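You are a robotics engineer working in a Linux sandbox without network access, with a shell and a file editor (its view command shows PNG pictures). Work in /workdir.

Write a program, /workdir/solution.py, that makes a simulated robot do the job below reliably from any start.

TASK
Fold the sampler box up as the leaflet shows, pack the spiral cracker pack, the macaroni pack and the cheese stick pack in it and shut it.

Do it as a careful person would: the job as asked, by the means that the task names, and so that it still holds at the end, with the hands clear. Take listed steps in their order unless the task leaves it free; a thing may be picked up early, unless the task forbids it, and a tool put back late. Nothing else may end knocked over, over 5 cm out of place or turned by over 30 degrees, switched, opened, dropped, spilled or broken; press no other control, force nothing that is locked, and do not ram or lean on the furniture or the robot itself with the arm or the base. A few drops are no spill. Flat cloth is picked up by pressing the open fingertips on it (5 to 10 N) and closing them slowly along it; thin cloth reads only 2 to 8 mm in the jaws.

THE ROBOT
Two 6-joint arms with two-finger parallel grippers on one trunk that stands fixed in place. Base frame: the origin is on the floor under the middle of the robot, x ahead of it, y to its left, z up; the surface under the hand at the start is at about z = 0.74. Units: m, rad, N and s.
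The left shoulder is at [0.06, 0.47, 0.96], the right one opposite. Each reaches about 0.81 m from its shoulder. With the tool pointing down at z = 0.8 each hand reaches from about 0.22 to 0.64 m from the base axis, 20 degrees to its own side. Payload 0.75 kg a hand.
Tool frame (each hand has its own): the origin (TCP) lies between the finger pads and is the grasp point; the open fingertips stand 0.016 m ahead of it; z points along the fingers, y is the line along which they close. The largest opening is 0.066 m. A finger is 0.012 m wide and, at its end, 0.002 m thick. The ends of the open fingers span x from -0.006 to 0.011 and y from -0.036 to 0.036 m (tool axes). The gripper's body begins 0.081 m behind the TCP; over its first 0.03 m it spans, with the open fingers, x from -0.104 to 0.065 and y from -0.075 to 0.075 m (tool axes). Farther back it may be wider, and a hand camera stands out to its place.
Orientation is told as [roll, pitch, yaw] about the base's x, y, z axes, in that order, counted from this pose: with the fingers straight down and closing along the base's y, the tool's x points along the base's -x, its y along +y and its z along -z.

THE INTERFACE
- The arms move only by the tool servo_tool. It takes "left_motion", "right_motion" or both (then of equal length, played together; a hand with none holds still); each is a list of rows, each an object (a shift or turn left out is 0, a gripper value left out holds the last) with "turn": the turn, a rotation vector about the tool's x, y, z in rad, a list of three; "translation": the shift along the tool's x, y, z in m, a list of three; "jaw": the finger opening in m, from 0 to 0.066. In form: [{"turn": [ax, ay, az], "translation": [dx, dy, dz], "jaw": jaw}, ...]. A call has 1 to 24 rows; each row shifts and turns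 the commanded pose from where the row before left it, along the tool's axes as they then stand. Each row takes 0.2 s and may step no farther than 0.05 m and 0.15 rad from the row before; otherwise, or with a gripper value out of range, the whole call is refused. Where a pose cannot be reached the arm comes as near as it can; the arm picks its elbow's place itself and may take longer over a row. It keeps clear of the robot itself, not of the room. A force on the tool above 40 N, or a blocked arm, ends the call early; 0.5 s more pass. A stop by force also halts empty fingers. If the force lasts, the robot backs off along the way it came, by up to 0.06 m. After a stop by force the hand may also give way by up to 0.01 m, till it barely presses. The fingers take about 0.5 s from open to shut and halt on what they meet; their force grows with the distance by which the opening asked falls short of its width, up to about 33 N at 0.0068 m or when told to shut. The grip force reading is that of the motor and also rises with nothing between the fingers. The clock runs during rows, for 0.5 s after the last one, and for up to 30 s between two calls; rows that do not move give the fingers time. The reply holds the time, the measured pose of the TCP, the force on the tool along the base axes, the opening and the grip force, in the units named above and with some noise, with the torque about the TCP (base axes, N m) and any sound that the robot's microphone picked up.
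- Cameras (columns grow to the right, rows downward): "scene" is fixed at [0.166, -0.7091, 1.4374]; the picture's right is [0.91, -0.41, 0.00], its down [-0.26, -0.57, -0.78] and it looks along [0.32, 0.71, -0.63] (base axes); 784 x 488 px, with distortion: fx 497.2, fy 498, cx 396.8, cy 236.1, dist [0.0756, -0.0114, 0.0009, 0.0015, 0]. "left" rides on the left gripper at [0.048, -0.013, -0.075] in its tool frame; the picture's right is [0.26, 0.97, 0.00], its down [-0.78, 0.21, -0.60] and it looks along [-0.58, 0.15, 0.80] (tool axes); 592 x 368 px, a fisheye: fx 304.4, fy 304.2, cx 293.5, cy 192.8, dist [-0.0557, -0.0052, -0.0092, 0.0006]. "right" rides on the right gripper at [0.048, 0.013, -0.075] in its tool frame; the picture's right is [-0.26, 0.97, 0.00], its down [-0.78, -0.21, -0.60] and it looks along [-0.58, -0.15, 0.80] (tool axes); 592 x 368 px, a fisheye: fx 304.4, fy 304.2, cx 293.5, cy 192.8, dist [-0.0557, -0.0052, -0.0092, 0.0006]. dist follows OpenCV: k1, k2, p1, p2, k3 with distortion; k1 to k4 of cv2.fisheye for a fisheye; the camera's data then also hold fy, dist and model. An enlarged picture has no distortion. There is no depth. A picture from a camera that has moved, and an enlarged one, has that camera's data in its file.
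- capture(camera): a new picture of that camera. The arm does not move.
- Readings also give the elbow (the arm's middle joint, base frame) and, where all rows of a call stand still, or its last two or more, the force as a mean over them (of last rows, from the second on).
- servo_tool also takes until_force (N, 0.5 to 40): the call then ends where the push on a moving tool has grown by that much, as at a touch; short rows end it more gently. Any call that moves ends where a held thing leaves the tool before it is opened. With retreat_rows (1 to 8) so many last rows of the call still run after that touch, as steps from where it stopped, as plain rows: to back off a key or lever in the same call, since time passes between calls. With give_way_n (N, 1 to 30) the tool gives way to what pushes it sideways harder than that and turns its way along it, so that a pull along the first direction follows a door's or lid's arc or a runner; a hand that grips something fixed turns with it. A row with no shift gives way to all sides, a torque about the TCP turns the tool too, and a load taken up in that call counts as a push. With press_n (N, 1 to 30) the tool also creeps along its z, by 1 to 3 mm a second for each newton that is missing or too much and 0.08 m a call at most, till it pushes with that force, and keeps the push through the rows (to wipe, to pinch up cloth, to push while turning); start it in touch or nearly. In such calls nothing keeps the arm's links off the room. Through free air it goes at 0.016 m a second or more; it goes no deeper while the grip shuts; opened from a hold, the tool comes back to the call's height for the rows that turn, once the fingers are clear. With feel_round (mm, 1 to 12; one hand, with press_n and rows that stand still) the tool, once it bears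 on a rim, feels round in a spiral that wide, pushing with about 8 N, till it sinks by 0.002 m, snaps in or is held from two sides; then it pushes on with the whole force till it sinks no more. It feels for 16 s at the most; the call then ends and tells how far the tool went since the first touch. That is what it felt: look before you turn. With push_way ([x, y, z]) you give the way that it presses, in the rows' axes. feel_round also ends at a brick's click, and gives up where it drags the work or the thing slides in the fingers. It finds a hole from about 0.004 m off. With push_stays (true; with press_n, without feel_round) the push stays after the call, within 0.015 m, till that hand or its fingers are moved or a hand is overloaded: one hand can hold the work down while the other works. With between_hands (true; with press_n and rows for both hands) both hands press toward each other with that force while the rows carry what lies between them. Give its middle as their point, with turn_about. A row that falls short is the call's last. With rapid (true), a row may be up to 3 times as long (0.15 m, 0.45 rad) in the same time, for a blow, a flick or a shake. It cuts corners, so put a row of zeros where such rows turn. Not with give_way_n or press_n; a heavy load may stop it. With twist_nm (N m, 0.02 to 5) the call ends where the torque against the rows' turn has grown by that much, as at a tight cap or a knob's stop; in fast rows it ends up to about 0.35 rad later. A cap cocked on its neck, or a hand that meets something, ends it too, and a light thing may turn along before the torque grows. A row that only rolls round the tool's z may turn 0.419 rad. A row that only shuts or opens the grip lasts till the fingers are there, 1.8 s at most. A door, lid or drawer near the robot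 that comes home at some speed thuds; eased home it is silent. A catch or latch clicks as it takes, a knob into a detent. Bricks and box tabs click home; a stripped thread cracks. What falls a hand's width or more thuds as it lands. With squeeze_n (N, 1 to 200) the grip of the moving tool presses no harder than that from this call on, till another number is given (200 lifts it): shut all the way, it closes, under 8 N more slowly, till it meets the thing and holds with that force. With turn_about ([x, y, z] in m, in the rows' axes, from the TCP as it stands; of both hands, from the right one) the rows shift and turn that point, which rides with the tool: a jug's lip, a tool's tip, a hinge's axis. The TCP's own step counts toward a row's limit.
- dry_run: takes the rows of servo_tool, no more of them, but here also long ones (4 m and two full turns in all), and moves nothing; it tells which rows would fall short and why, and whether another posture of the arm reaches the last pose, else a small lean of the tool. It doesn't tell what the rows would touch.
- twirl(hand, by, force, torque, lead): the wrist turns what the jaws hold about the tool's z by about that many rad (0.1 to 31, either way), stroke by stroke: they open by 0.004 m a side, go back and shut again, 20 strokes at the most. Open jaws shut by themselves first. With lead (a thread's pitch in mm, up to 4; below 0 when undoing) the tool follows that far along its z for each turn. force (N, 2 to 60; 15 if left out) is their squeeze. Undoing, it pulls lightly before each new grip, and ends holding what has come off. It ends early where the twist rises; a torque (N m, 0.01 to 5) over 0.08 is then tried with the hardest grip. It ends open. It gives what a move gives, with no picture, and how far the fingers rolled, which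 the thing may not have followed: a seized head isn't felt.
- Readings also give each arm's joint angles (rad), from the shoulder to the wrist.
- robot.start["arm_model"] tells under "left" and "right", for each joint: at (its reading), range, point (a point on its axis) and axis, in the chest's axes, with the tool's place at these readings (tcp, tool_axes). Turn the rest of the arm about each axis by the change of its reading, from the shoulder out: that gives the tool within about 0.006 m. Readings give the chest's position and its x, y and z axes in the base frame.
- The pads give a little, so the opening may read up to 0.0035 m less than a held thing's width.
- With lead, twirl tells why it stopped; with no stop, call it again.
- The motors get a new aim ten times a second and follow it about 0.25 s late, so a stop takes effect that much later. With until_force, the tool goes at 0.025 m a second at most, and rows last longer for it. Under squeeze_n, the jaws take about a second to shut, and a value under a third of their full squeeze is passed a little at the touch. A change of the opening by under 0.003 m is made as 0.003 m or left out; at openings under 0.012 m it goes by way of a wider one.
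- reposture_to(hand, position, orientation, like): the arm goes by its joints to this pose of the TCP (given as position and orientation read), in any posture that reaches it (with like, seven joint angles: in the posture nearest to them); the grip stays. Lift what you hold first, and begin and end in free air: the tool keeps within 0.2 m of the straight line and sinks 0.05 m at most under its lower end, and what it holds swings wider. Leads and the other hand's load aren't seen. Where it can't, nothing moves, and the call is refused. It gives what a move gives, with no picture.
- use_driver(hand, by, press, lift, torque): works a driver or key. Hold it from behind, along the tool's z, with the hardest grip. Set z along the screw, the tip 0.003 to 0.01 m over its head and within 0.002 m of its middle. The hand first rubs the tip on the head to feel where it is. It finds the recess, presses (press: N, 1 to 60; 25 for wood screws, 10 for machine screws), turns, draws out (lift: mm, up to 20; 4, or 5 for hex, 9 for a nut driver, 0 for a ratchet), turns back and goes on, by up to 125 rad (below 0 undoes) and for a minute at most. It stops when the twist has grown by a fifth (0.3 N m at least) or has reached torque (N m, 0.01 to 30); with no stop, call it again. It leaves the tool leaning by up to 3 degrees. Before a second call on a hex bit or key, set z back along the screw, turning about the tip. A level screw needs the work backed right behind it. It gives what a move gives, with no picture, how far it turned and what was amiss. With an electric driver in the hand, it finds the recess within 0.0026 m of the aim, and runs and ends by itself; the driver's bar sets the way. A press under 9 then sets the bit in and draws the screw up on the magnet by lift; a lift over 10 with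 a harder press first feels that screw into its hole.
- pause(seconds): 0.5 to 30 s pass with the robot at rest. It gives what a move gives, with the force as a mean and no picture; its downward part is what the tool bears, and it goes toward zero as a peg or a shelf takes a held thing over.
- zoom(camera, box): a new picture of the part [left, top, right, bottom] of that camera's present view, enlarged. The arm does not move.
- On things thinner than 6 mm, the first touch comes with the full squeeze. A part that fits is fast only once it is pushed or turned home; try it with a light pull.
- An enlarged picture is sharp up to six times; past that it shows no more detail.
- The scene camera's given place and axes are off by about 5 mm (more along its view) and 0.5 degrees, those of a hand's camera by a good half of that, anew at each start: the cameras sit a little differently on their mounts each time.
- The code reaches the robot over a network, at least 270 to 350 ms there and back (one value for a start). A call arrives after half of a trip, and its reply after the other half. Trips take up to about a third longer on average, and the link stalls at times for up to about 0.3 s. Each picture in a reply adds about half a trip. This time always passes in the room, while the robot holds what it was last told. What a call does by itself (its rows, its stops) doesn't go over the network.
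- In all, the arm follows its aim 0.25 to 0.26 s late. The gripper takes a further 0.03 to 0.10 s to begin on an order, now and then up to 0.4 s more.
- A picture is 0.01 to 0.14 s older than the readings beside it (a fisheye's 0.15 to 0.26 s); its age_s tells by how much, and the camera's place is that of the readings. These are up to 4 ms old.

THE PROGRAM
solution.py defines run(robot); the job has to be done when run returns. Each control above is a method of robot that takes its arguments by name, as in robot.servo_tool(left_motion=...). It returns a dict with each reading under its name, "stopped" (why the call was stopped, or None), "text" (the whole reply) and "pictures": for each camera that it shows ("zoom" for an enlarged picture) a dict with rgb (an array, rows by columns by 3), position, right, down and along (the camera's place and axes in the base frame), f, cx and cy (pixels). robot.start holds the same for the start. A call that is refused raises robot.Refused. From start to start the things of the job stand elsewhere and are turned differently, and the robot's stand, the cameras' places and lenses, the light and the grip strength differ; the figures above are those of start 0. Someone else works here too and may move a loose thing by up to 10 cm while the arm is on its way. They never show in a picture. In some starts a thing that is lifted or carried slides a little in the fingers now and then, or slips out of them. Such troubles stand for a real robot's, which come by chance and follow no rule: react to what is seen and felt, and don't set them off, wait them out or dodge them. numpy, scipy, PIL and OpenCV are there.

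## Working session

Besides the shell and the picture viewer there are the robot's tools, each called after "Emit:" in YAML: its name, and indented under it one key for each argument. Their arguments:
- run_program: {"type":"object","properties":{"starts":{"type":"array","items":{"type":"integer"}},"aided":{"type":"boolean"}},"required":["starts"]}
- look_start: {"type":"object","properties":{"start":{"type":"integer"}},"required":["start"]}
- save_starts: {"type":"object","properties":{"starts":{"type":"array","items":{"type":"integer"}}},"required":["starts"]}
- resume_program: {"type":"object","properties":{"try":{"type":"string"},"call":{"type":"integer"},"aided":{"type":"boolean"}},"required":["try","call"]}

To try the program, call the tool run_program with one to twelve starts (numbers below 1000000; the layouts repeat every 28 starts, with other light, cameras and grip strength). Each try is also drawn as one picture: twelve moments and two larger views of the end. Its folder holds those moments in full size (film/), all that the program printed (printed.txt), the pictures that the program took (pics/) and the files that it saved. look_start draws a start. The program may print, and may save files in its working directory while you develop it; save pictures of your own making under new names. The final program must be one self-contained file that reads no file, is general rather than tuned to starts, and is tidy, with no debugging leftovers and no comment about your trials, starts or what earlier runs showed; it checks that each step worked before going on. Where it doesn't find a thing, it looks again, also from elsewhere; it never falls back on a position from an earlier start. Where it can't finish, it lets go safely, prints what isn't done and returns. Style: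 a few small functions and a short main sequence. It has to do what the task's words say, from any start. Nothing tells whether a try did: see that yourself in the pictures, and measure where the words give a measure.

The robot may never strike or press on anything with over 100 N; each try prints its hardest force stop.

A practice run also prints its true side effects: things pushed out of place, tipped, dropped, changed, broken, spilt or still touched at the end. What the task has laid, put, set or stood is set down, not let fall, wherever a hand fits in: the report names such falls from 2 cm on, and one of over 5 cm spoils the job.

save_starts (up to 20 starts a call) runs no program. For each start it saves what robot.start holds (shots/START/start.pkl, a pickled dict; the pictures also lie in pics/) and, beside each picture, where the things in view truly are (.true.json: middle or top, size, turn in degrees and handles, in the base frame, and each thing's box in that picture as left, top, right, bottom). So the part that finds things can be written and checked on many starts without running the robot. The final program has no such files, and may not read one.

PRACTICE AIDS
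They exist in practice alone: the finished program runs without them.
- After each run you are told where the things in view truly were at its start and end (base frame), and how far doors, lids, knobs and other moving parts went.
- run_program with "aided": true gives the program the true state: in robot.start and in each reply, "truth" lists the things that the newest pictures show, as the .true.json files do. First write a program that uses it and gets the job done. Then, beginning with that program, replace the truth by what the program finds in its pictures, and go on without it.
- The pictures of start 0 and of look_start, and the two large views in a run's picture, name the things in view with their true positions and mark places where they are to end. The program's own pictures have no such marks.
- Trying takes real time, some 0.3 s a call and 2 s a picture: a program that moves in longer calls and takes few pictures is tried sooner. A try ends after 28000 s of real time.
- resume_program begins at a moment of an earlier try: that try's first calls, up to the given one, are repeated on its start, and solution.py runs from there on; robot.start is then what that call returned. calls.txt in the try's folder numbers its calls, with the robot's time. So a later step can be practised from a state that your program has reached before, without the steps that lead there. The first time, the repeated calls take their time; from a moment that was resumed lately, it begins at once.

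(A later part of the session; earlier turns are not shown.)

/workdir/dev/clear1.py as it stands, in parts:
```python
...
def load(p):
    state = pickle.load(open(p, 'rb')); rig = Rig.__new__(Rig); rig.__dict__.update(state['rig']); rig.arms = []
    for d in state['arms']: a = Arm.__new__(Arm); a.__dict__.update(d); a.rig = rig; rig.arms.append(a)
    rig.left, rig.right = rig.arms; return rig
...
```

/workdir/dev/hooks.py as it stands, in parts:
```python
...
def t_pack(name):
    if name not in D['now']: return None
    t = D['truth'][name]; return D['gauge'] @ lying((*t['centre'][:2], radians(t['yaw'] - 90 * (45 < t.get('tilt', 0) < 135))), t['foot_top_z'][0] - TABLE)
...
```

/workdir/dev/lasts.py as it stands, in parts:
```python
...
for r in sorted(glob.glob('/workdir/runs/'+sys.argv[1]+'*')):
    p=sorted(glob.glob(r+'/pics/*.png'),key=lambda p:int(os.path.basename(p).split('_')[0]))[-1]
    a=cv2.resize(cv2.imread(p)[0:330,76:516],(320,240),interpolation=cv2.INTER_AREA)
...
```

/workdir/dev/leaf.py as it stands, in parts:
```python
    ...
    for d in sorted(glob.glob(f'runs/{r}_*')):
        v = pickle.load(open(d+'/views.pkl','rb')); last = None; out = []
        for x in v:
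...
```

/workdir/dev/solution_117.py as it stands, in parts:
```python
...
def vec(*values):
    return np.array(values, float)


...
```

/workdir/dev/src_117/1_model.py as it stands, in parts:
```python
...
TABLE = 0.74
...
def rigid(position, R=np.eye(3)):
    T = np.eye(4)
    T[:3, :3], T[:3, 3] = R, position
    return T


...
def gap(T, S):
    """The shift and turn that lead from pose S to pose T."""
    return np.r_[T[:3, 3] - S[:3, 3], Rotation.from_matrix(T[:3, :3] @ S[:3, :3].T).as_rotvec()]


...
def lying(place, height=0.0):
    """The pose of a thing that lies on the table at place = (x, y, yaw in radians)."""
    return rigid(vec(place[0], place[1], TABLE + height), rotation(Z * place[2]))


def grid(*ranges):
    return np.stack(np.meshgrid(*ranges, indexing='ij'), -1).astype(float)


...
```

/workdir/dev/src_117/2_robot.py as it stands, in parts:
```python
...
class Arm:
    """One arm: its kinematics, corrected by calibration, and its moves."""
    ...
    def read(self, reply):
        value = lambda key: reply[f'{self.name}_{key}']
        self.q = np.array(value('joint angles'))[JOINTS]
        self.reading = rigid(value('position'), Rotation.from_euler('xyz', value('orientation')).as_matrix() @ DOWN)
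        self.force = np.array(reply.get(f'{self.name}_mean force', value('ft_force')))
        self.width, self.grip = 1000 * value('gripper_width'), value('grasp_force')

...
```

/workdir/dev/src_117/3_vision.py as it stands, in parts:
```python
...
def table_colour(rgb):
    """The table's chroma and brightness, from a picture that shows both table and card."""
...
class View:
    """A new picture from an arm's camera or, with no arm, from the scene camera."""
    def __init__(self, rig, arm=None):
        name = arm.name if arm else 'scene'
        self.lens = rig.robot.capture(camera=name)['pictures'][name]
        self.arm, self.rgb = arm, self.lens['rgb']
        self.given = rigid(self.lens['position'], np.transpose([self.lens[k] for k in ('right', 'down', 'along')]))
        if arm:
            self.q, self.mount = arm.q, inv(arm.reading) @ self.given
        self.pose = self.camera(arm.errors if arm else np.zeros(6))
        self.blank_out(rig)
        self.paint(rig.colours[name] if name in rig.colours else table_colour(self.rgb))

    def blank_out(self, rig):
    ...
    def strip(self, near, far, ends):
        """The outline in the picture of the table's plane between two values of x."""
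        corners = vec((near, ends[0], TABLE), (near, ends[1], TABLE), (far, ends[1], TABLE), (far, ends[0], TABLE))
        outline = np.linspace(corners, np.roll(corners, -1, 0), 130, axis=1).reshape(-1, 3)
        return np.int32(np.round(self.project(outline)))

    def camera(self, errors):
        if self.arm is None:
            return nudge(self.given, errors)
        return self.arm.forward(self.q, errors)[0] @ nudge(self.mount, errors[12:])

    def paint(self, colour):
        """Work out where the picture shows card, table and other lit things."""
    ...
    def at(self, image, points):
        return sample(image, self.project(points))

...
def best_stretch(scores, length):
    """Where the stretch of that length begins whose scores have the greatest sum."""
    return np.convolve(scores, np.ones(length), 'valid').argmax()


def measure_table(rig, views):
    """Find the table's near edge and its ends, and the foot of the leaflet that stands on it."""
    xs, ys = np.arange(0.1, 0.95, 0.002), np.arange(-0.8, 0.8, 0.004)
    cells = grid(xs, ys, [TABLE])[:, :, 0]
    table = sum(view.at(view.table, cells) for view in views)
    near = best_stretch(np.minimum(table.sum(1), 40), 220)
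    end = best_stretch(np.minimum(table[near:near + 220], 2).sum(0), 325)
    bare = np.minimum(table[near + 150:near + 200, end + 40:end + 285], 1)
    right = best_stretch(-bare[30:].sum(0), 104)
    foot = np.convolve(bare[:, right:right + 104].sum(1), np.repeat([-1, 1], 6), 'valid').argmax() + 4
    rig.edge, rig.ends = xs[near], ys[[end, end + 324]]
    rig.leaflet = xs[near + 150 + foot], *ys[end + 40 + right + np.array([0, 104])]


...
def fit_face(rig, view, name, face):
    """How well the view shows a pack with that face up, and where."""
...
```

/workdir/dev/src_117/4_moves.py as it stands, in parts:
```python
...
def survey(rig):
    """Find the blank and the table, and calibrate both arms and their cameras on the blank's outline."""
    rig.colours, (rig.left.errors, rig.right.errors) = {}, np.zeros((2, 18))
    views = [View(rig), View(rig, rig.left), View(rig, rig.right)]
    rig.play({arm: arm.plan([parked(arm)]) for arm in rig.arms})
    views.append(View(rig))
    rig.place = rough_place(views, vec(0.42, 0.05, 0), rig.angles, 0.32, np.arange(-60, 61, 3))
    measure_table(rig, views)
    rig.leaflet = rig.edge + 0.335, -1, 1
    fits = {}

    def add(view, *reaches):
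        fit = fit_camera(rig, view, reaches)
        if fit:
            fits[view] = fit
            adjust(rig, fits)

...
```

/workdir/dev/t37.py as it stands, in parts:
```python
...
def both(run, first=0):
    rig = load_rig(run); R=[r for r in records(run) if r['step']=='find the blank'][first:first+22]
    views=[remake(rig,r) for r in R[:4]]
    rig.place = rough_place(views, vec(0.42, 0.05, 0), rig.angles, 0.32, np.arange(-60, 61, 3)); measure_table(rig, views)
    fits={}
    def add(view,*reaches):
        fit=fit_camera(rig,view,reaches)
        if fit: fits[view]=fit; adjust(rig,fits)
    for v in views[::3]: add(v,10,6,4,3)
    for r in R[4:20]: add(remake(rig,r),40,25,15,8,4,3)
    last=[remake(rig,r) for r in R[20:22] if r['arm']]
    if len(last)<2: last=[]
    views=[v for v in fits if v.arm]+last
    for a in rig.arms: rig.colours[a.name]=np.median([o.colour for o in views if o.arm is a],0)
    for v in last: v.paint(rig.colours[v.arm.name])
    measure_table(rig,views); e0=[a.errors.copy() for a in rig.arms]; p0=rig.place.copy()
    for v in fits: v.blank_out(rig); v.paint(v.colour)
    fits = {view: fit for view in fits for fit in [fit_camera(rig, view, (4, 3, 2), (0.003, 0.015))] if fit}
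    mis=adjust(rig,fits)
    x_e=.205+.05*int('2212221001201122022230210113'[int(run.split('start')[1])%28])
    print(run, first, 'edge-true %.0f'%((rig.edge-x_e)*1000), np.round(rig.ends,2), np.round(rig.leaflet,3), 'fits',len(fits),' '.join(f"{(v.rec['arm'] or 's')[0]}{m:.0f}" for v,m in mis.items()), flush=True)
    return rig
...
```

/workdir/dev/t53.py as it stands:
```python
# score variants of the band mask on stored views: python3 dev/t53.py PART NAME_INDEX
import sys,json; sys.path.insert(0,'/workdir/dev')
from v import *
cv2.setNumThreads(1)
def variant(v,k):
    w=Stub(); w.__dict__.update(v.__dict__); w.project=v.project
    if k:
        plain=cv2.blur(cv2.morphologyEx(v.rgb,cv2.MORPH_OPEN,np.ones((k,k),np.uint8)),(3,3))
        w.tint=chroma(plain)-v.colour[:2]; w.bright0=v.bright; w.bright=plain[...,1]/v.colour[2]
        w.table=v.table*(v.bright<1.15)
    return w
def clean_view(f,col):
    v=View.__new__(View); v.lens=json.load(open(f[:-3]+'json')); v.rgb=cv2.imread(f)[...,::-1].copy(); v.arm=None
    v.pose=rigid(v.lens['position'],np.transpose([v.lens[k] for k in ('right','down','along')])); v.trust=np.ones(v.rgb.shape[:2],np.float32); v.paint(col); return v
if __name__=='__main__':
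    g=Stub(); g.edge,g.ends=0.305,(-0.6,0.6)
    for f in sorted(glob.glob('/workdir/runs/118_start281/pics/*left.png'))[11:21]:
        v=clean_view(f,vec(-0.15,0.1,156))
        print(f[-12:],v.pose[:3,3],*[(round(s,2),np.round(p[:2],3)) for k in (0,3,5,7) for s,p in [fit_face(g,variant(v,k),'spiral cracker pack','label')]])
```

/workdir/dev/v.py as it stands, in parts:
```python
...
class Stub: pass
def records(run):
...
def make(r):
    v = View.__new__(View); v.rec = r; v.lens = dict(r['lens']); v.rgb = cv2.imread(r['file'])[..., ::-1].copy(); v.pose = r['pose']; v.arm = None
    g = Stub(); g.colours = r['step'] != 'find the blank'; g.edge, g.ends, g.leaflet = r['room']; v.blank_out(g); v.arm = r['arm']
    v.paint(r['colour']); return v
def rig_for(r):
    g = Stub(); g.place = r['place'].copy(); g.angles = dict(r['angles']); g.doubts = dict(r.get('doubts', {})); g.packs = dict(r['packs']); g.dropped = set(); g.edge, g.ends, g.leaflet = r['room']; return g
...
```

View /workdir/pics/m281.png

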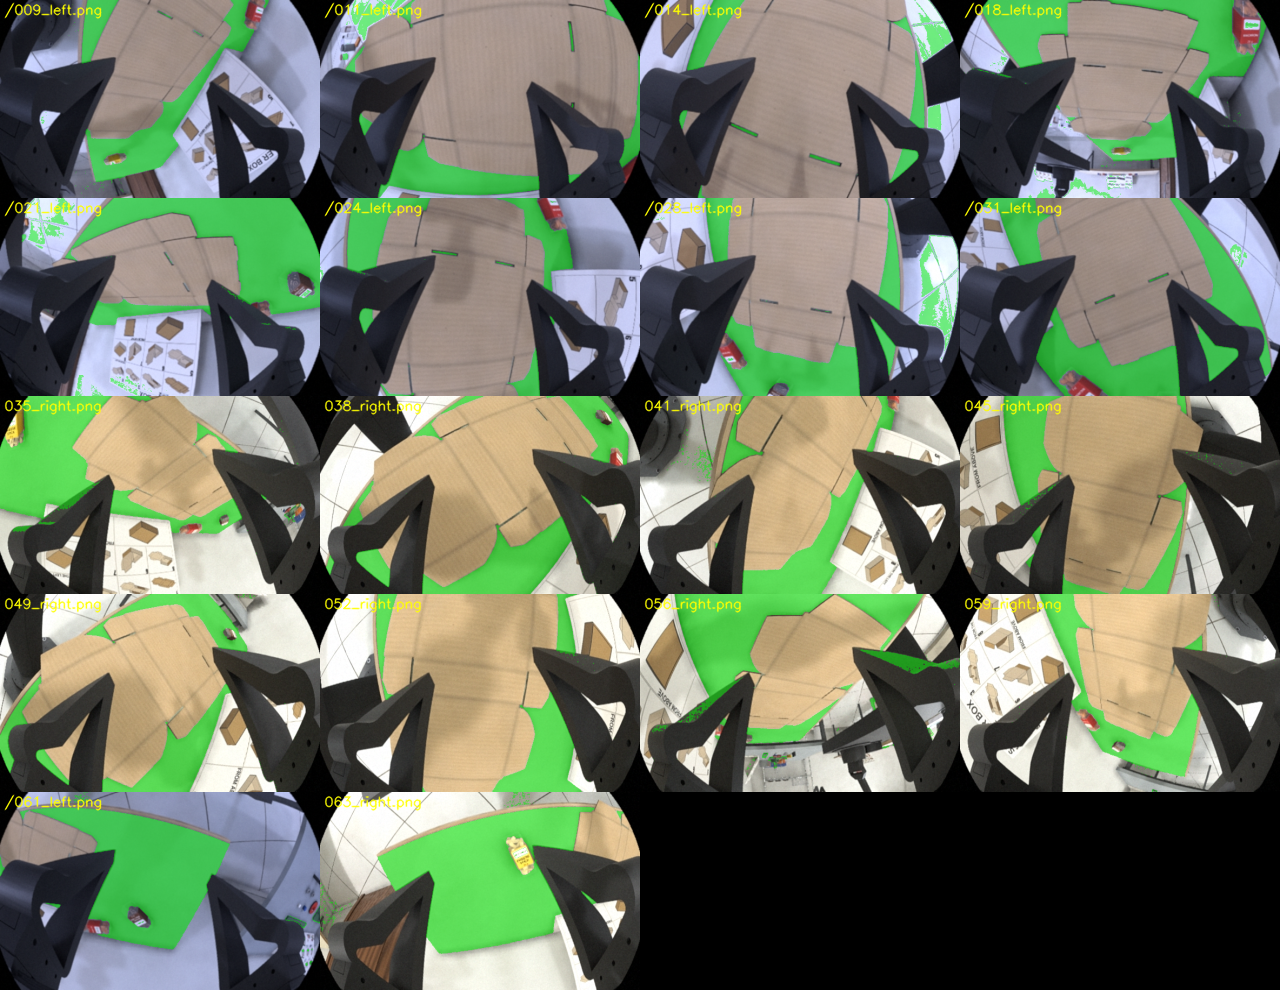

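```bash
cd /workdir; cat dev/t40.py | head -40; ls runs/102_start256 | tr '\n' ' '; python3 - <<'E'
import sys; sys.path.insert(0,'dev')
from v import *
R=records('102_start256')
for r in R[:25]: print(r['n'],r['arm'],r['who'],r['step'],sorted(r['truth'])[:0])
print(R[10]['truth'].keys())
E
```

```text
import sys; sys.path.insert(0,'/workdir/dev')
from v import *
out={**pickle.load(open('/tmp/ma.pkl','rb')),**pickle.load(open('/tmp/mb.pkl','rb'))}
for run,((table,card),L,edge,leaf) in sorted(out.items()):
    v=Stub(); v.table=table; v.at=lambda im,c: im; g=Stub(); measure_table(g,[v])
    c=np.array(L['centre'][:2]); y=np.radians(L['yaw']); d=np.array([np.cos(y),np.sin(y)]); n=np.array([-d[1],d[0]]); n*=np.sign(n[0])
    f=c-n*L['size'][1]/2
    print(run[4:], 'de %.0f old %.0f new %.0f dy %.0f %.0f'%(1000*(g.edge-edge),1000*(leaf[0]-f[0]),1000*(g.leaflet[0]-f[0]),1000*(g.leaflet[1]-f[1]+.21),1000*(g.leaflet[2]-f[1]-.21)), end=' | ')
calls.txt film film.png log.txt moves.txt pics printed.txt solution.py step00.pkl step01.pkl step02.pkl step03.pkl step04.pkl step05.pkl step06.pkl step07.pkl step08.pkl step09.pkl step10.pkl step11.pkl step12.pkl step13.pkl step14.pkl step15.pkl step16.pkl step17.pkl step18.pkl stops.txt views.pkl 1 None survey:949<traced<<module> find the blank []
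2 left survey:949<traced<<module> find the blank []
3 right survey:949<traced<<module> find the blank []
5 None survey:951<traced<<module> find the blank []
7 left survey:969<traced<<module> find the blank []
9 left survey:969<traced<<module> find the blank []
11 left survey:969<traced<<module> find the blank []
14 left survey:969<traced<<module> find the blank []
16 left survey:969<traced<<module> find the blank []
19 left survey:969<traced<<module> find the blank []
21 left survey:969<traced<<module> find the blank []
23 left survey:969<traced<<module> find the blank []
26 right survey:969<traced<<module> find the blank []
28 right survey:969<traced<<module> find the blank []
30 right survey:969<traced<<module> find the blank []
33 right survey:969<traced<<module> find the blank []
36 right survey:969<traced<<module> find the blank []
38 right survey:969<traced<<module> find the blank []
41 right survey:969<traced<<module> find the blank []
43 right survey:969<traced<<module> find the blank []
45 left survey:971<traced<<module> find the blank []
46 right survey:971<traced<<module> find the blank []
48 left look:889<find_pack<find_packs find the packs []
50 left look:889<find_pack<find_packs find the packs []
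53 right look:889<find_pack<find_packs find the packs []
dict_keys(['inside', 'spiral cracker pack', 'sampler box', 'wall top', 'back wall', 'front wall', 'far front ear', 'far side', 'cheese stick pack', 'inner wall', 'far back ear', 'lid', 'near side', 'near front ear', 'near back ear', 'macaroni pack'])
```

```bash
cd /workdir; cat > dev/t54.py <<'E'
# cache table votes of every stored survey
import sys,json,re; sys.path.insert(0,'/workdir/dev')
from t53 import *
xs, ys = np.arange(0.1, 0.95, 0.002), np.arange(-0.8, 0.8, 0.004); cells = grid(xs, ys, [TABLE])[:, :, 0]
runs={}
for d in sorted(glob.glob('/workdir/runs/*_start*')):
    n=int(os.path.basename(d)[:3]); s=int(d.split('start')[1])
    if n>=62 and len(glob.glob(d+'/pics/00*_scene.png'))>=3 and len(glob.glob(d+'/pics/*.png'))>24:
        if s not in runs or os.path.exists(d+'/step01.pkl'): runs[s]=d
out={}
for s,d in sorted(runs.items())[int(sys.argv[1])::2]:
    fs=sorted((f for f in glob.glob(d+'/pics/*.png') if not os.path.basename(f).startswith('000')),key=lambda f:int(os.path.basename(f).split('_')[0]))[:22]
    if [f.split('_')[-1][0] for f in fs]!=list('slrs'+'l'*8+'r'*8+'lr'): print('skip',d); continue
    vs=[clean_view(f,table_colour(cv2.imread(f)[...,::-1])) for f in fs]
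    for v in vs[-2:]: v.paint(np.median([w.colour for w,f in zip(vs[4:],fs[4:]) if f.split('_')[-1]==fs[vs.index(v)].split('_')[-1]],0))
    leaf=None; cal=os.path.exists(d+'/step01.pkl') and os.path.exists(d+'/views.pkl')
    if cal:
        R=pickle.load(open(d+'/views.pkl','rb')); st=pickle.load(open(d+'/step01.pkl','rb')); arms={}
        for a in st['arms']: b=Arm.__new__(Arm); b.__dict__.update(a); arms[b.name]=b
        for v,r in zip(vs[4:],R[4:22]): v.arm,v.q,v.mount=arms[r['arm']],r['q'],r['mount']; v.pose=v.camera(v.arm.errors)
        leaf=next((t for r in R for k,t in r['truth'].items() if 'leaflet' in k),None)
    maps=[[np.float16(sum(v.at(m(v),cells) for v in group)) for m in (lambda v:v.table, lambda v:v.table*(cv2.blur(v.rgb,(3,3)).max(2)<250))] for group in (vs[:4],vs[4:])]
    out[s]=dict(maps=maps,cal=cal,leaf=leaf,edge=.205+.05*int('2212221001201122022230210113'[s%28]),dir=d)
pickle.dump(out,open(f'/tmp/tab{sys.argv[1]}.pkl','wb'))
E
(python3 dev/t54.py 0 & python3 dev/t54.py 1; wait) 2>&1 | tail -8; ls -la /tmp/tab?.pkl
```

```text
skip /workdir/runs/064_start4
skip /workdir/runs/075_start21
skip /workdir/runs/078_start212
skip /workdir/runs/074_start34
-rw-r--r-- 1 agent agent 92505734 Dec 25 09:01 /tmp/tab0.pkl
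-rw-r--r-- 1 agent agent 88424474 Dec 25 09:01 /tmp/tab1.pkl
```

```bash
cd /workdir; cat > dev/t55.py <<'E'
import pickle,numpy as np
xs, ys = np.arange(0.1, 0.95, 0.002), np.arange(-0.8, 0.8, 0.004)
out={**pickle.load(open('/tmp/tab0.pkl','rb')),**pickle.load(open('/tmp/tab1.pkl','rb'))}
print(len(out),sum(o['cal'] for o in out.values()))
bs=lambda s,n: np.convolve(s,np.ones(n),'valid')
V=dict(old=lambda t:np.minimum(t.sum(1),40), c40=lambda t:np.minimum(np.minimum(t,1).sum(1),40), c80=lambda t:np.minimum(np.minimum(t,1).sum(1),80), c120=lambda t:np.minimum(np.minimum(t,1).sum(1),120),
  sq=lambda t:np.sqrt(np.minimum(t,1).sum(1)), lin=lambda t:np.minimum(t,1).sum(1), sq2=lambda t:np.sqrt(np.minimum(t,2).sum(1)), lg=lambda t:np.log(np.minimum(t,1).sum(1)+10))
for k,label in ((0,'first'),(1,'second')):
  for m in (0,1):
    for name,f in V.items():
        E=[];M=[]
        for s,o in out.items():
            c=bs(f(np.float32(o['maps'][k][m])),220); i=c.argmax(); E.append((1000*(xs[i]-o['edge']),o['cal'],s))
            ok=np.abs(xs[:len(c)]-o['edge'])<0.03; far=np.abs(xs[:len(c)]-o['edge'])>0.06; M.append((c[ok].max()-c[far].max())/c.max()*220)
        E=np.array(E); c=E[E[:,1]>0,0]; u=E[E[:,1]==0,0]
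        print(label,'clip' if m else 'all ',name.ljust(5),'cal: mean %.1f sd %.1f [%.0f %.0f]  uncal: mean %.1f sd %.1f [%.0f %.0f]'%(c.mean(),c.std(),c.min(),c.max(),u.mean(),u.std(),u.min(),u.max()),'margin',np.round(np.sort(M)[:4],1),E[np.argsort(M)[:2],2])
E
python3 dev/t55.py
```

```text
133 97
first all  old   cal: mean -16.1 sd 34.7 [-255 15]  uncal: mean -19.1 sd 36.5 [-205 17] margin [0. 0. 0. 0.] [ 29. 219.]
first all  c40   cal: mean -15.0 sd 32.3 [-255 15]  uncal: mean -19.1 sd 36.5 [-205 17] margin [0. 0. 0. 0.] [ 29. 219.]
first all  c80   cal: mean -4.4 sd 12.0 [-47 19]  uncal: mean -7.7 sd 15.6 [-53 17] margin [0. 0. 0. 0.] [ 29. 197.]
first all  c120  cal: mean 0.7 sd 9.6 [-37 27]  uncal: mean -1.3 sd 11.8 [-37 17] margin [0. 0. 0. 0.] [197. 263.]
first all  sq    cal: mean 16.0 sd 55.1 [-19 305]  uncal: mean 7.9 sd 34.5 [-23 205] margin [-33.1 -28.  -23.  -21.1] [264. 263.]
first all  lin   cal: mean 16.0 sd 55.1 [-19 305]  uncal: mean 7.9 sd 34.5 [-23 205] margin [-62.7 -51.1 -44.6 -38.9] [264. 263.]
first all  sq2   cal: mean 14.3 sd 49.4 [-11 305]  uncal: mean 9.8 sd 33.9 [-11 205] margin [-55.7 -46.8 -44.3 -31.2] [264. 263.]
first all  lg    cal: mean 16.0 sd 55.1 [-19 305]  uncal: mean 7.9 sd 34.5 [-23 205] margin [-11.6 -10.1  -7.8  -7.5] [264. 263.]
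first clip old   cal: mean -16.1 sd 34.7 [-255 15]  uncal: mean -19.1 sd 36.5 [-205 17] margin [0. 0. 0. 0.] [ 29. 219.]
first clip c40   cal: mean -15.0 sd 32.3 [-255 15]  uncal: mean -19.1 sd 36.5 [-205 17] margin [0. 0. 0. 0.] [ 29. 219.]
first clip c80   cal: mean -4.4 sd 12.0 [-47 19]  uncal: mean -7.7 sd 15.6 [-53 17] margin [0. 0. 0. 0.] [ 29. 197.]
first clip c120  cal: mean 0.7 sd 9.6 [-37 27]  uncal: mean -1.3 sd 11.8 [-37 17] margin [0. 0. 0. 0.] [197. 263.]
first clip sq    cal: mean 16.0 sd 55.1 [-19 305]  uncal: mean 7.9 sd 34.5 [-23 205] margin [-33.1 -28.  -23.  -21.1] [264. 263.]
first clip lin   cal: mean 16.0 sd 55.1 [-19 305]  uncal: mean 7.9 sd 34.5 [-23 205] margin [-62.7 -51.1 -44.6 -38.9] [264. 263.]
first clip sq2   cal: mean 14.3 sd 49.4 [-11 305]  uncal: mean 9.8 sd 33.9 [-11 205] margin [-55.7 -46.8 -44.3 -31.2] [264. 263.]
first clip lg    cal: mean 16.0 sd 55.1 [-19 305]  uncal: mean 7.9 sd 34.5 [-23 205] margin [-11.6 -10.1  -7.8  -7.5] [264. 263.]
second all  old   cal: mean 4.1 sd 3.6 [-3 15]  uncal: mean -32.7 sd 28.1 [-155 1] margin [0. 0. 0. 0.] [205. 207.]
second all  c40   cal: mean 4.2 sd 3.6 [-3 15]  uncal: mean -32.3 sd 27.7 [-153 1] margin [0. 0. 0. 0.] [205. 207.]
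second all  c80   cal: mean 5.4 sd 3.5 [-1 15]  uncal: mean -21.4 sd 16.2 [-65 3] margin [0. 0. 0. 0.] [207. 201.]
second all  c120  cal: mean 6.3 sd 3.3 [1 15]  uncal: mean -13.8 sd 14.1 [-49 13] margin [0. 0. 0. 0.] [207. 275.]
second all  sq    cal: mean 7.2 sd 3.4 [1 15]  uncal: mean -0.2 sd 11.4 [-27 25] margin [2.1 2.3 2.8 3. ] [207. 272.]
second all  lin   cal: mean 7.2 sd 3.4 [1 15]  uncal: mean -0.2 sd 11.4 [-27 25] margin [3.2 4.2 4.6 4.7] [207. 272.]
second all  sq2   cal: mean 7.1 sd 3.4 [1 17]  uncal: mean 1.8 sd 11.2 [-29 29] margin [2.1 2.7 2.7 4.5] [272. 291.]
second all  lg    cal: mean 7.2 sd 3.4 [1 15]  uncal: mean -0.2 sd 11.4 [-27 25] margin [0.8 0.9 1.1 1.2] [272. 207.]
second clip old   cal: mean 4.1 sd 3.6 [-3 15]  uncal: mean -28.7 sd 19.3 [-77 1] margin [0. 0. 0. 0.] [205. 207.]
second clip c40   cal: mean 4.2 sd 3.6 [-3 15]  uncal: mean -28.3 sd 19.0 [-73 1] margin [0. 0. 0. 0.] [205. 207.]
second clip c80   cal: mean 5.4 sd 3.5 [-1 15]  uncal: mean -21.3 sd 16.2 [-65 3] margin [0. 0. 0. 0.] [207. 201.]
second clip c120  cal: mean 6.3 sd 3.3 [1 15]  uncal: mean -13.8 sd 14.1 [-49 13] margin [0. 0. 0. 0.] [207. 275.]
second clip sq    cal: mean 7.2 sd 3.4 [1 15]  uncal: mean -0.1 sd 11.3 [-27 25] margin [2.1 2.3 2.8 3. ] [207. 272.]
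second clip lin   cal: mean 7.2 sd 3.4 [1 15]  uncal: mean -0.1 sd 11.3 [-27 25] margin [3.2 4.2 4.6 4.7] [207. 272.]
second clip sq2   cal: mean 7.1 sd 3.4 [1 17]  uncal: mean 1.8 sd 11.2 [-29 29] margin [2.1 2.7 2.7 4.5] [272. 291.]
second clip lg    cal: mean 7.2 sd 3.4 [1 15]  uncal: mean -0.1 sd 11.3 [-27 25] margin [0.8 0.9 1.1 1.2] [272. 207.]
```

```bash
cd /workdir; cat > /tmp/a.py <<'E'
import pickle,numpy as np,cv2
out={**pickle.load(open('/tmp/tab0.pkl','rb')),**pickle.load(open('/tmp/tab1.pkl','rb'))}
rows=[]
for k in (0,1):
    r=[]
    for s in (207,272,281,264,263,29):
        t=np.float32(out[s]['maps'][k][0]); im=np.uint8(np.clip(np.sqrt(t/(3 if k==0 else 8)),0,1)*255); im=cv2.cvtColor(im,cv2.COLOR_GRAY2BGR)
        for x in (out[s]['edge'],out[s]['edge']+.44): i=int((x-.1)/.002); cv2.line(im,(0,i),(400,i),(0,0,255),1)
        im=cv2.resize(im,(212,212),interpolation=cv2.INTER_AREA); cv2.putText(im,str(s),(3,14),0,0.5,(0,255,255),1); r.append(im)
    rows.append(np.hstack(r))
cv2.imwrite('pics/m281.png',np.vstack(rows))
E
python3 /tmp/a.py
```

```text
(no output)
```

View /workdir/pics/m281.png

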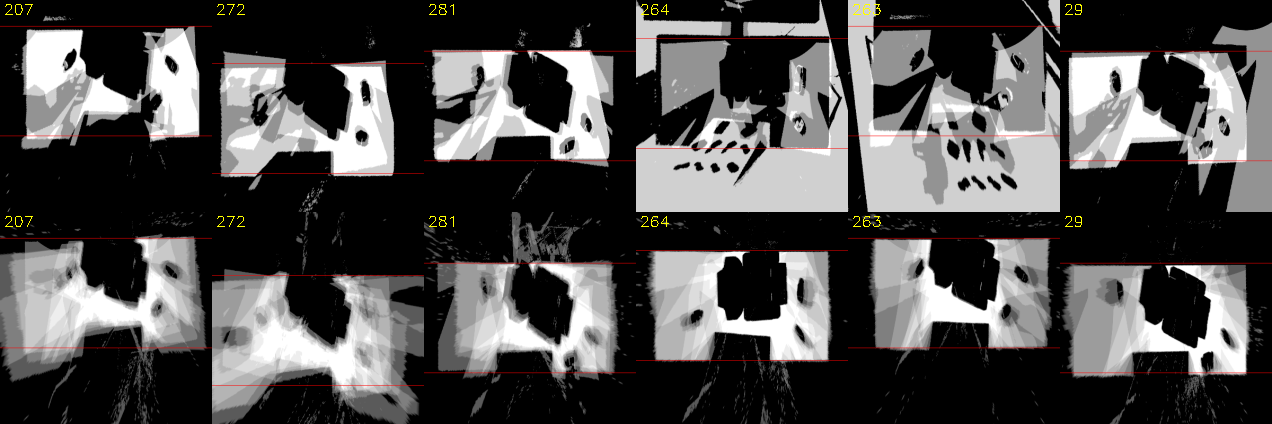

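```bash
cd /workdir; cat > dev/t56.py <<'E'
# table colour with and without a mask on the work area
import sys; sys.path.insert(0,'/workdir/dev')
from t53 import *
out={**pickle.load(open('/tmp/tab0.pkl','rb')),**pickle.load(open('/tmp/tab1.pkl','rb'))}
res={}
for s,o in sorted(out.items())[int(sys.argv[1])::2]:
    fs=sorted((f for f in glob.glob(o['dir']+'/pics/*.png') if not os.path.basename(f).startswith('000')),key=lambda f:int(os.path.basename(f).split('_')[0]))[:22]
    rows=[]
    for f in fs:
        v=View.__new__(View); v.lens=json.load(open(f[:-3]+'json')); v.rgb=cv2.imread(f)[...,::-1].copy(); v.pose=rigid(v.lens['position'],np.transpose([v.lens[k] for k in ('right','down','along')]))
        m=lambda a,b,e: table_colour(v.rgb*cv2.fillPoly(np.zeros_like(v.rgb),[v.strip(a,b,e)],(1,1,1)))
        def safe(*a):
            try: return m(*a)
            except Exception: return np.zeros(3)
        rows.append([table_colour(v.rgb),safe(0.25,0.55,(-0.6,0.6)),safe(0.3,0.6,(-0.6,0.6)),safe(0.25,0.65,(-0.6,0.6)),safe(o['edge']+.03,o['edge']+.3,(-0.55,0.55))])
    res[s]=np.array(rows)
pickle.dump(res,open(f'/tmp/col{sys.argv[1]}.pkl','wb'))
E
(python3 dev/t56.py 0 & python3 dev/t56.py 1; wait) 2>&1 | tail -3
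python3 - <<'E'
import pickle,numpy as np
res={**pickle.load(open('/tmp/col0.pkl','rb')),**pickle.load(open('/tmp/col1.pkl','rb'))}
cam=np.array(list('slrs'+'l'*8+'r'*8+'lr'))
for k in range(5):
    bad=[]
    for s,r in res.items():
        for c in 'slr':
            ref=np.median(r[cam==c,4,:2],0)
            bad+=[(s,i) for i in np.flatnonzero(cam==c) if np.linalg.norm(r[i,k,:2]-ref)>0.05]
    print(k,'scene',sum(i in(0,3) for s,i in bad),'first hand',sum(i in(1,2) for s,i in bad),'calib',sum(4<=i<20 for s,i in bad),'parked',sum(i>=20 for s,i in bad),[(s,int(i)) for s,i in bad][:14])
E
```

```text
0 scene 10 first hand 1 calib 0 parked 0 [(29, 1), (221, 0), (221, 3), (237, 0), (263, 0), (263, 3), (27, 3), (197, 0), (197, 3), (264, 0), (264, 3)]
1 scene 0 first hand 0 calib 3 parked 0 [(223, 18), (103, 10), (111, 18)]
2 scene 0 first hand 0 calib 0 parked 0 []
3 scene 0 first hand 0 calib 0 parked 0 []
4 scene 0 first hand 0 calib 0 parked 0 []
```

```bash
cd /workdir; python3 - <<'E'
import pickle,numpy as np
res={**pickle.load(open('/tmp/col0.pkl','rb')),**pickle.load(open('/tmp/col1.pkl','rb'))}
d=[]
for s,r in res.items():
    for sl in (list(range(4,12))+[20],list(range(12,20))+[21]):
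        a,b=np.median(r[sl,0],0),np.median(r[sl,2],0); d.append([*(b-a)[:2],b[2]/a[2]])
print(np.round(np.percentile(d,[0,5,50,95,100],axis=0),3))
p='src/3_vision.py'; s=open(p).read()
a="""        self.paint(rig.colours[name] if name in rig.colours else table_colour(self.rgb))
"""
b="""        work_top = cv2.fillPoly(np.zeros_like(self.rgb), [self.strip(0.3, 0.6, (-0.6, 0.6))], (1, 1, 1))
        self.paint(rig.colours[name] if name in rig.colours else table_colour(self.rgb * work_top))
"""
assert a in s; open(p,'w').write(s.replace(a,b))
p='dev/t53.py'; s=open(p).read()
s=s.replace("v.paint(col); return v","v.paint(table_colour(v.rgb*cv2.fillPoly(np.zeros_like(v.rgb),[v.strip(0.3,0.6,(-0.6,0.6))],(1,1,1))) if col is None else col); return v"); open(p,'w').write(s)
p='dev/t54.py'; s=open(p).read()
s=s.replace("clean_view(f,table_colour(cv2.imread(f)[...,::-1]))","clean_view(f,None)"); open(p,'w').write(s)
p='dev/t55.py'; s=open(p).read()
s=s.replace("for m in (0,1):","for m in (0,):").replace("M.append((c[ok].max()-c[far].max())/c.max()*220)","M.append((c[ok].max()-c[far].max())/c.max()*220 if o['cal'] or k==0 or s==281 else 99)")
s=s.replace("lg=lambda t:np.log(np.minimum(t,1).sum(1)+10)","lin2=lambda t:np.minimum(t,2).sum(1)"); open(p,'w').write(s)
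E
(python3 dev/t54.py 0 & python3 dev/t54.py 1; wait) >/dev/null 2>&1; python3 dev/t55.py
```

```text
[[-8.000e-03 -2.000e-03  9.800e-01]
 [-2.000e-03 -1.000e-03  9.920e-01]
 [ 0.000e+00  1.000e-03  1.012e+00]
 [ 2.000e-03  5.000e-03  1.054e+00]
 [ 5.000e-03  1.400e-02  1.098e+00]]
133 97
first all  old   cal: mean -8.8 sd 14.6 [-55 15]  uncal: mean -13.3 sd 18.9 [-63 17] margin [0. 0. 0. 0.] [219. 107.]
first all  c40   cal: mean -8.8 sd 14.6 [-55 15]  uncal: mean -13.3 sd 18.9 [-63 17] margin [0. 0. 0. 0.] [219. 107.]
first all  c80   cal: mean -4.2 sd 11.7 [-47 19]  uncal: mean -7.6 sd 15.5 [-51 17] margin [0.  0.  0.  0.4] [275.  23.]
first all  c120  cal: mean 0.8 sd 9.1 [-37 27]  uncal: mean -1.2 sd 11.8 [-37 17] margin [1.1 1.4 2.5 3.4] [275.  23.]
first all  sq    cal: mean 3.7 sd 8.4 [-19 35]  uncal: mean 2.6 sd 9.0 [-23 17] margin [4.4 4.7 6.  6.1] [ 11. 280.]
first all  lin   cal: mean 3.7 sd 8.4 [-19 35]  uncal: mean 2.6 sd 9.0 [-23 17] margin [ 4.7  7.7  9.2 10. ] [ 11. 280.]
first all  sq2   cal: mean 4.9 sd 9.5 [-11 39]  uncal: mean 4.7 sd 8.1 [-11 17] margin [3.2 6.5 8.  8.1] [ 11. 211.]
first all  lin2  cal: mean 4.9 sd 9.5 [-11 39]  uncal: mean 4.7 sd 8.1 [-11 17] margin [ 2.4  8.7 10.5 11.3] [ 11. 211.]
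second all  old   cal: mean 4.1 sd 3.5 [-3 15]  uncal: mean -33.0 sd 28.1 [-155 1] margin [0.  0.  0.  0.6] [219. 281.]
second all  c40   cal: mean 4.2 sd 3.6 [-3 15]  uncal: mean -32.5 sd 27.4 [-151 1] margin [0. 0. 0. 3.] [219. 281.]
second all  c80   cal: mean 5.4 sd 3.4 [-1 15]  uncal: mean -21.3 sd 15.8 [-65 3] margin [ 1.3  1.9  5.7 12.2] [281. 262.]
second all  c120  cal: mean 6.3 sd 3.3 [1 15]  uncal: mean -14.1 sd 14.2 [-51 13] margin [ 8.4  9.2 12.1 15.1] [262. 281.]
second all  sq    cal: mean 7.2 sd 3.4 [1 15]  uncal: mean -0.1 sd 11.2 [-25 25] margin [10.3 11.4 13.6 14.2] [281. 262.]
second all  lin   cal: mean 7.2 sd 3.4 [1 15]  uncal: mean -0.1 sd 11.2 [-25 25] margin [15.4 18.1 19.  19.5] [281. 262.]
second all  sq2   cal: mean 7.1 sd 3.4 [1 17]  uncal: mean 2.2 sd 11.1 [-27 29] margin [12.8 15.8 16.3 16.6] [281. 262.]
second all  lin2  cal: mean 7.1 sd 3.4 [1 17]  uncal: mean 2.2 sd 11.1 [-27 29] margin [16.9 20.6 21.2 21.6] [281.  27.]
```

```bash
cd /workdir; python3 - <<'E'
p='src/3_vision.py'; s=open(p).read()
a="""    near = best_stretch(np.minimum(table.sum(1), 40), 220)
    end = best_stretch(np.minimum(table[near:near + 220], 2).sum(0), 325)
"""
b="""    near = best_stretch(np.minimum(table, 2).sum(1), 223)
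    end = best_stretch(np.minimum(table[near:near + 223], 2).sum(0), 325)
"""
assert a in s; open(p,'w').write(s.replace(a,b))
p='src/4_moves.py'; s=open(p).read()
a="rig.leaflet = rig.edge + 0.335, -1, 1"
assert a in s; open(p,'w').write(s.replace(a,"rig.leaflet = rig.edge + 0.325, -1, 1"))
E
cat > dev/t57.py <<'E'
import sys; sys.path.insert(0,'/workdir/dev')
from v import *
out={**pickle.load(open('/tmp/tab0.pkl','rb')),**pickle.load(open('/tmp/tab1.pkl','rb'))}
old={}; exec(open('/workdir/dev/solution_117.py').read(),old)
for label,f in (('old',old['measure_table']),('new',measure_table)):
    rows=[];first=[]
    for s,o in sorted(out.items()):
        v=Stub(); v.at=lambda im,c: im; g=Stub(); v.table=np.float32(o['maps'][0][0]); f(g,[v]); e0=g.edge
        v.table=np.float32(o['maps'][1][0]); f(g,[v])
        if s==281: print(label,'281',e0,g.edge,g.ends,g.leaflet)
        L=o['leaf']
        if not o['cal'] or L is None: continue
        c=np.array(L['centre'][:2]); y=np.radians(L['yaw']); d=np.array([np.cos(y),np.sin(y)]); n=np.array([-d[1],d[0]]); n=max((d,-d,n,-n),key=lambda a:a[0])
        ft=c-n*L['size'][1]/2
        rows.append(1000*vec(g.edge-o['edge'],g.leaflet[0]-ft[0],g.leaflet[1]-ft[1]+.21,g.leaflet[2]-ft[1]-.21,e0+(0.335 if label=='old' else 0.325)-ft[0],ft[0]-o['edge']))
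    print(label,len(rows)); print(np.round(np.percentile(rows,[0,5,50,95,100],axis=0)))
E
python3 dev/t57.py
```

```text
old 281 0.30000000000000016 0.15000000000000005 [-0.66  0.64] (np.float64(0.4680000000000003), np.float64(-0.10799999999999943), np.float64(0.30800000000000094))
old 97
[[ -3.  -5. -13. -17. -57. 321.]
 [ -1.  -1.  -4.  -8. -40. 328.]
 [  3.   6.   2.  -2.  -8. 337.]
 [ 11.  12.   9.   5.  17. 343.]
 [ 15.  37.  15.  11.  25. 346.]]
new 281 0.30200000000000016 0.30000000000000016 [-0.66  0.64] (np.float64(0.6580000000000005), np.float64(-0.24799999999999955), np.float64(0.16800000000000082))
new 97
[[ -1.  -5. -14. -18. -28. 321.]
 [ -1.  -1.  -4.  -8. -24. 328.]
 [  5.   6.   2.  -2. -10. 337.]
 [ 11.  12.   9.   5.  14. 343.]
 [ 15.  37.  15.  11.  26. 346.]]
```

```bash
cd /workdir; cat > dev/t58.py <<'E'
# true and false scores of the pack detector, per band-mask variant
import sys; sys.path.insert(0,'/workdir/dev')
from t53 import *
runs=sorted(d for p in ('081','084','093','102','116','078') for d in glob.glob(f'/workdir/runs/{p}_*'))[int(sys.argv[1])::2]
rows=[]
for d in runs:
    try: R=records(os.path.basename(d))
    except Exception as e: continue
    R=[r for r in R if r['arm'] and ('find_pack' in r['who'] or 'still_there' in r['who'])]
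    for r in R[::2]:
        name='spiral cracker pack'; T=t_pack(r,name)
        v=make(r); g=rig_for(r)
        if T is not None and r['truth'][name]['tilt']>10: continue
        for k in (0,5,7):
            s,p=fit_face(g,variant(v,k),name,'label')
            e=np.full(3,999.) if T is None else np.r_[1000*(inv(T)@np.r_[p[0],p[1],TABLE,1])[:2],(np.degrees(gap(lying(p),T)[5])+90)%180-90]
            rows.append((r['run'],r['n'],r['who'],k,float(s),*e,r['file']))
pickle.dump(rows,open(f'/tmp/pk{sys.argv[1]}.pkl','wb'))
E
(timeout 570 python3 dev/t58.py 0 & timeout 570 python3 dev/t58.py 1; wait) 2>&1 | tail -3; ls -la /tmp/pk?.pkl
```

```text
-rw-r--r-- 1 agent agent 109742 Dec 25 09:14 /tmp/pk0.pkl
-rw-r--r-- 1 agent agent 130836 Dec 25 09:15 /tmp/pk1.pkl
```

```bash
cd /workdir; cat > dev/t59.py <<'E'
import pickle,numpy as np
rows=pickle.load(open('/tmp/pk0.pkl','rb'))+pickle.load(open('/tmp/pk1.pkl','rb'))
np.set_printoptions(precision=2,suppress=True,linewidth=200)
for k in sorted({r[3] for r in rows}):
    R=[r for r in rows if r[3]==k]; A=np.array([r[4:8] for r in R]); near=np.array(['still' in r[2] for r in R]); hit=np.hypot(A[:,1],A[:,2])<15
    for lab,m in (('far ',hit&~near),('near',hit&near)):
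        a=A[m&(A[:,0]>0.53)]
        print(k,lab,m.sum(),'score pct',np.percentile(A[m,0],[0,2,5,10,25,50,90]),'err rms',np.sqrt((a[:,1:]**2).mean(0)),'max',np.abs(a[:,1:]).max(0))
    F=sorted(((r[4],r[0][-3:],r[1],np.round(r[5:7])) for r,h in zip(R,hit) if not h),key=lambda t:-t[0])[:7]; print('   false',[(round(a,2),b,c,d.tolist()) for a,b,c,d in F])
E
python3 dev/t59.py; python3 - <<'E'
import sys; sys.path.insert(0,'/workdir/dev')
from v import *
out={**pickle.load(open('/tmp/tab0.pkl','rb')),**pickle.load(open('/tmp/tab1.pkl','rb'))}
ims=[]
for s,o in sorted(out.items()):
    L=o['leaf']
    if not o['cal'] or L is None: continue
    v=Stub(); v.at=lambda im,c: im; g=Stub(); v.table=np.float32(o['maps'][1][0]); measure_table(g,[v])
    c=np.array(L['centre'][:2]); y=np.radians(L['yaw']); d=np.array([np.cos(y),np.sin(y)]); n=np.array([-d[1],d[0]]); n=max((d,-d,n,-n),key=lambda a:a[0]); ft=c-n*L['size'][1]/2
    if g.leaflet[0]-ft[0]>0.012: print(s,o['dir'],round(1000*(g.leaflet[0]-ft[0])),round(g.edge-o['edge'],3),ft,g.leaflet[0]-g.edge)
E
```

```text
0 far  214 score pct [0.17 0.42 0.52 0.59 0.64 0.66 0.69] err rms [1.83 1.12 3.4 ] max [10.2   4.68 26.24]
0 near 104 score pct [0.25 0.54 0.57 0.64 0.67 0.69 0.73] err rms [1.29 1.38 1.15] max [3.56 4.61 2.63]
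   false [(0.58, '258', 55, [-17.0, 2.0]), (0.44, '257', 74, [-19.0, -4.0]), (0.4, '263', 85, [19.0, 13.0]), (0.39, '229', 76, [-23.0, -4.0]), (0.35, '221', 506, [-16.0, 25.0]), (0.31, '239', 597, [-21.0, 308.0]), (0.31, '224', 578, [31.0, 317.0])]
5 far  218 score pct [0.18 0.3  0.64 0.69 0.73 0.78 0.83] err rms [1.7  1.11 2.14] max [ 8.5   4.66 11.03]
5 near 104 score pct [0.26 0.69 0.7  0.72 0.73 0.76 0.82] err rms [1.23 1.32 1.24] max [3.39 4.61 2.63]
   false [(0.45, '257', 74, [-21.0, -0.0]), (0.38, '229', 76, [-24.0, -3.0]), (0.35, '221', 506, [-16.0, 25.0]), (0.33, '239', 597, [-21.0, 307.0]), (0.32, '224', 578, [31.0, 317.0]), (0.31, '239', 48, [145.0, 140.0]), (0.31, '239', 108, [142.0, 144.0])]
7 far  217 score pct [0.18 0.39 0.66 0.76 0.8  0.82 0.85] err rms [1.66 1.13 2.21] max [ 8.5   4.72 11.03]
7 near 104 score pct [0.25 0.65 0.72 0.75 0.76 0.8  0.83] err rms [1.25 1.3  1.37] max [3.56 4.19 3.22]
   false [(0.43, '257', 74, [-21.0, -0.0]), (0.39, '229', 76, [-24.0, -3.0]), (0.35, '221', 506, [-16.0, 25.0]), (0.35, '267', 48, [146.0, 140.0]), (0.34, '239', 48, [145.0, 140.0]), (0.33, '239', 597, [-21.0, 307.0]), (0.33, '224', 578, [31.0, 317.0])]
19 /workdir/runs/075_start19 37 0.003 [ 0.63 -0.07] 0.3620000000000003
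27 /workdir/runs/062_start27 12 0.009 [ 0.7  -0.09] 0.3460000000000003
33 /workdir/runs/074_start33 16 0.015 [0.64 0.05] 0.3360000000000003
229 /workdir/runs/081_start229 14 0.013 [0.64 0.05] 0.3360000000000003
252 /workdir/runs/093_start252 12 0.011 [ 0.64 -0.1 ] 0.3380000000000003
257 /workdir/runs/102_start257 16 0.015 [0.64 0.05] 0.3360000000000003
```

```bash
cd /workdir; python3 - <<'E'
import sys; sys.path.insert(0,'/workdir/dev')
from v import *
out={**pickle.load(open('/tmp/tab0.pkl','rb')),**pickle.load(open('/tmp/tab1.pkl','rb'))}
ims=[];D=[]
for s,o in sorted(out.items()):
    if not o['cal']: continue
    v=Stub(); v.at=lambda im,c: im; g=Stub(); v.table=t=np.float32(o['maps'][1][0]); measure_table(g,[v]); D.append(g.leaflet[0]-g.edge)
    if s%28==19:
        near=int(round((g.edge-.1)/.002)); r=int(round((g.leaflet[1]+.8)/.004))
        print(s,round(g.leaflet[0],3),np.minimum(t[near+150:near+200,r:r+104],1).sum(1).round().astype(int).tolist())
print(np.percentile(D,[0,2,5,50,95,98,100]))
E
```

```text
19 0.67 [104, 104, 104, 104, 104, 104, 104, 104, 104, 104, 104, 104, 104, 104, 104, 104, 104, 104, 104, 103, 95, 90, 90, 90, 89, 89, 88, 89, 88, 88, 87, 61, 46, 25, 6, 1, 1, 1, 0, 1, 2, 1, 1, 1, 1, 1, 1, 1, 2, 1]
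103 0.636 [104, 104, 104, 104, 104, 104, 104, 104, 104, 104, 104, 104, 102, 96, 84, 73, 59, 45, 38, 33, 24, 13, 11, 8, 8, 9, 9, 10, 10, 11, 9, 6, 7, 7, 8, 7, 10, 9, 10, 9, 9, 9, 9, 6, 6, 5, 8, 8, 6, 4]
215 0.636 [104, 104, 104, 104, 104, 104, 104, 104, 104, 102, 96, 89, 78, 68, 60, 53, 44, 35, 25, 13, 7, 5, 6, 5, 6, 6, 5, 4, 4, 1, 1, 2, 2, 2, 1, 1, 3, 2, 1, 1, 1, 1, 3, 3, 2, 2, 2, 2, 2, 2]
243 0.638 [104, 104, 104, 104, 104, 104, 104, 104, 104, 104, 104, 104, 101, 94, 85, 72, 63, 56, 45, 35, 26, 13, 7, 5, 5, 4, 3, 6, 6, 4, 3, 3, 4, 4, 5, 4, 3, 1, 2, 3, 5, 5, 6, 6, 7, 6, 5, 3, 1, 1]
[0.32 0.32 0.33 0.34 0.34 0.35 0.36]
```

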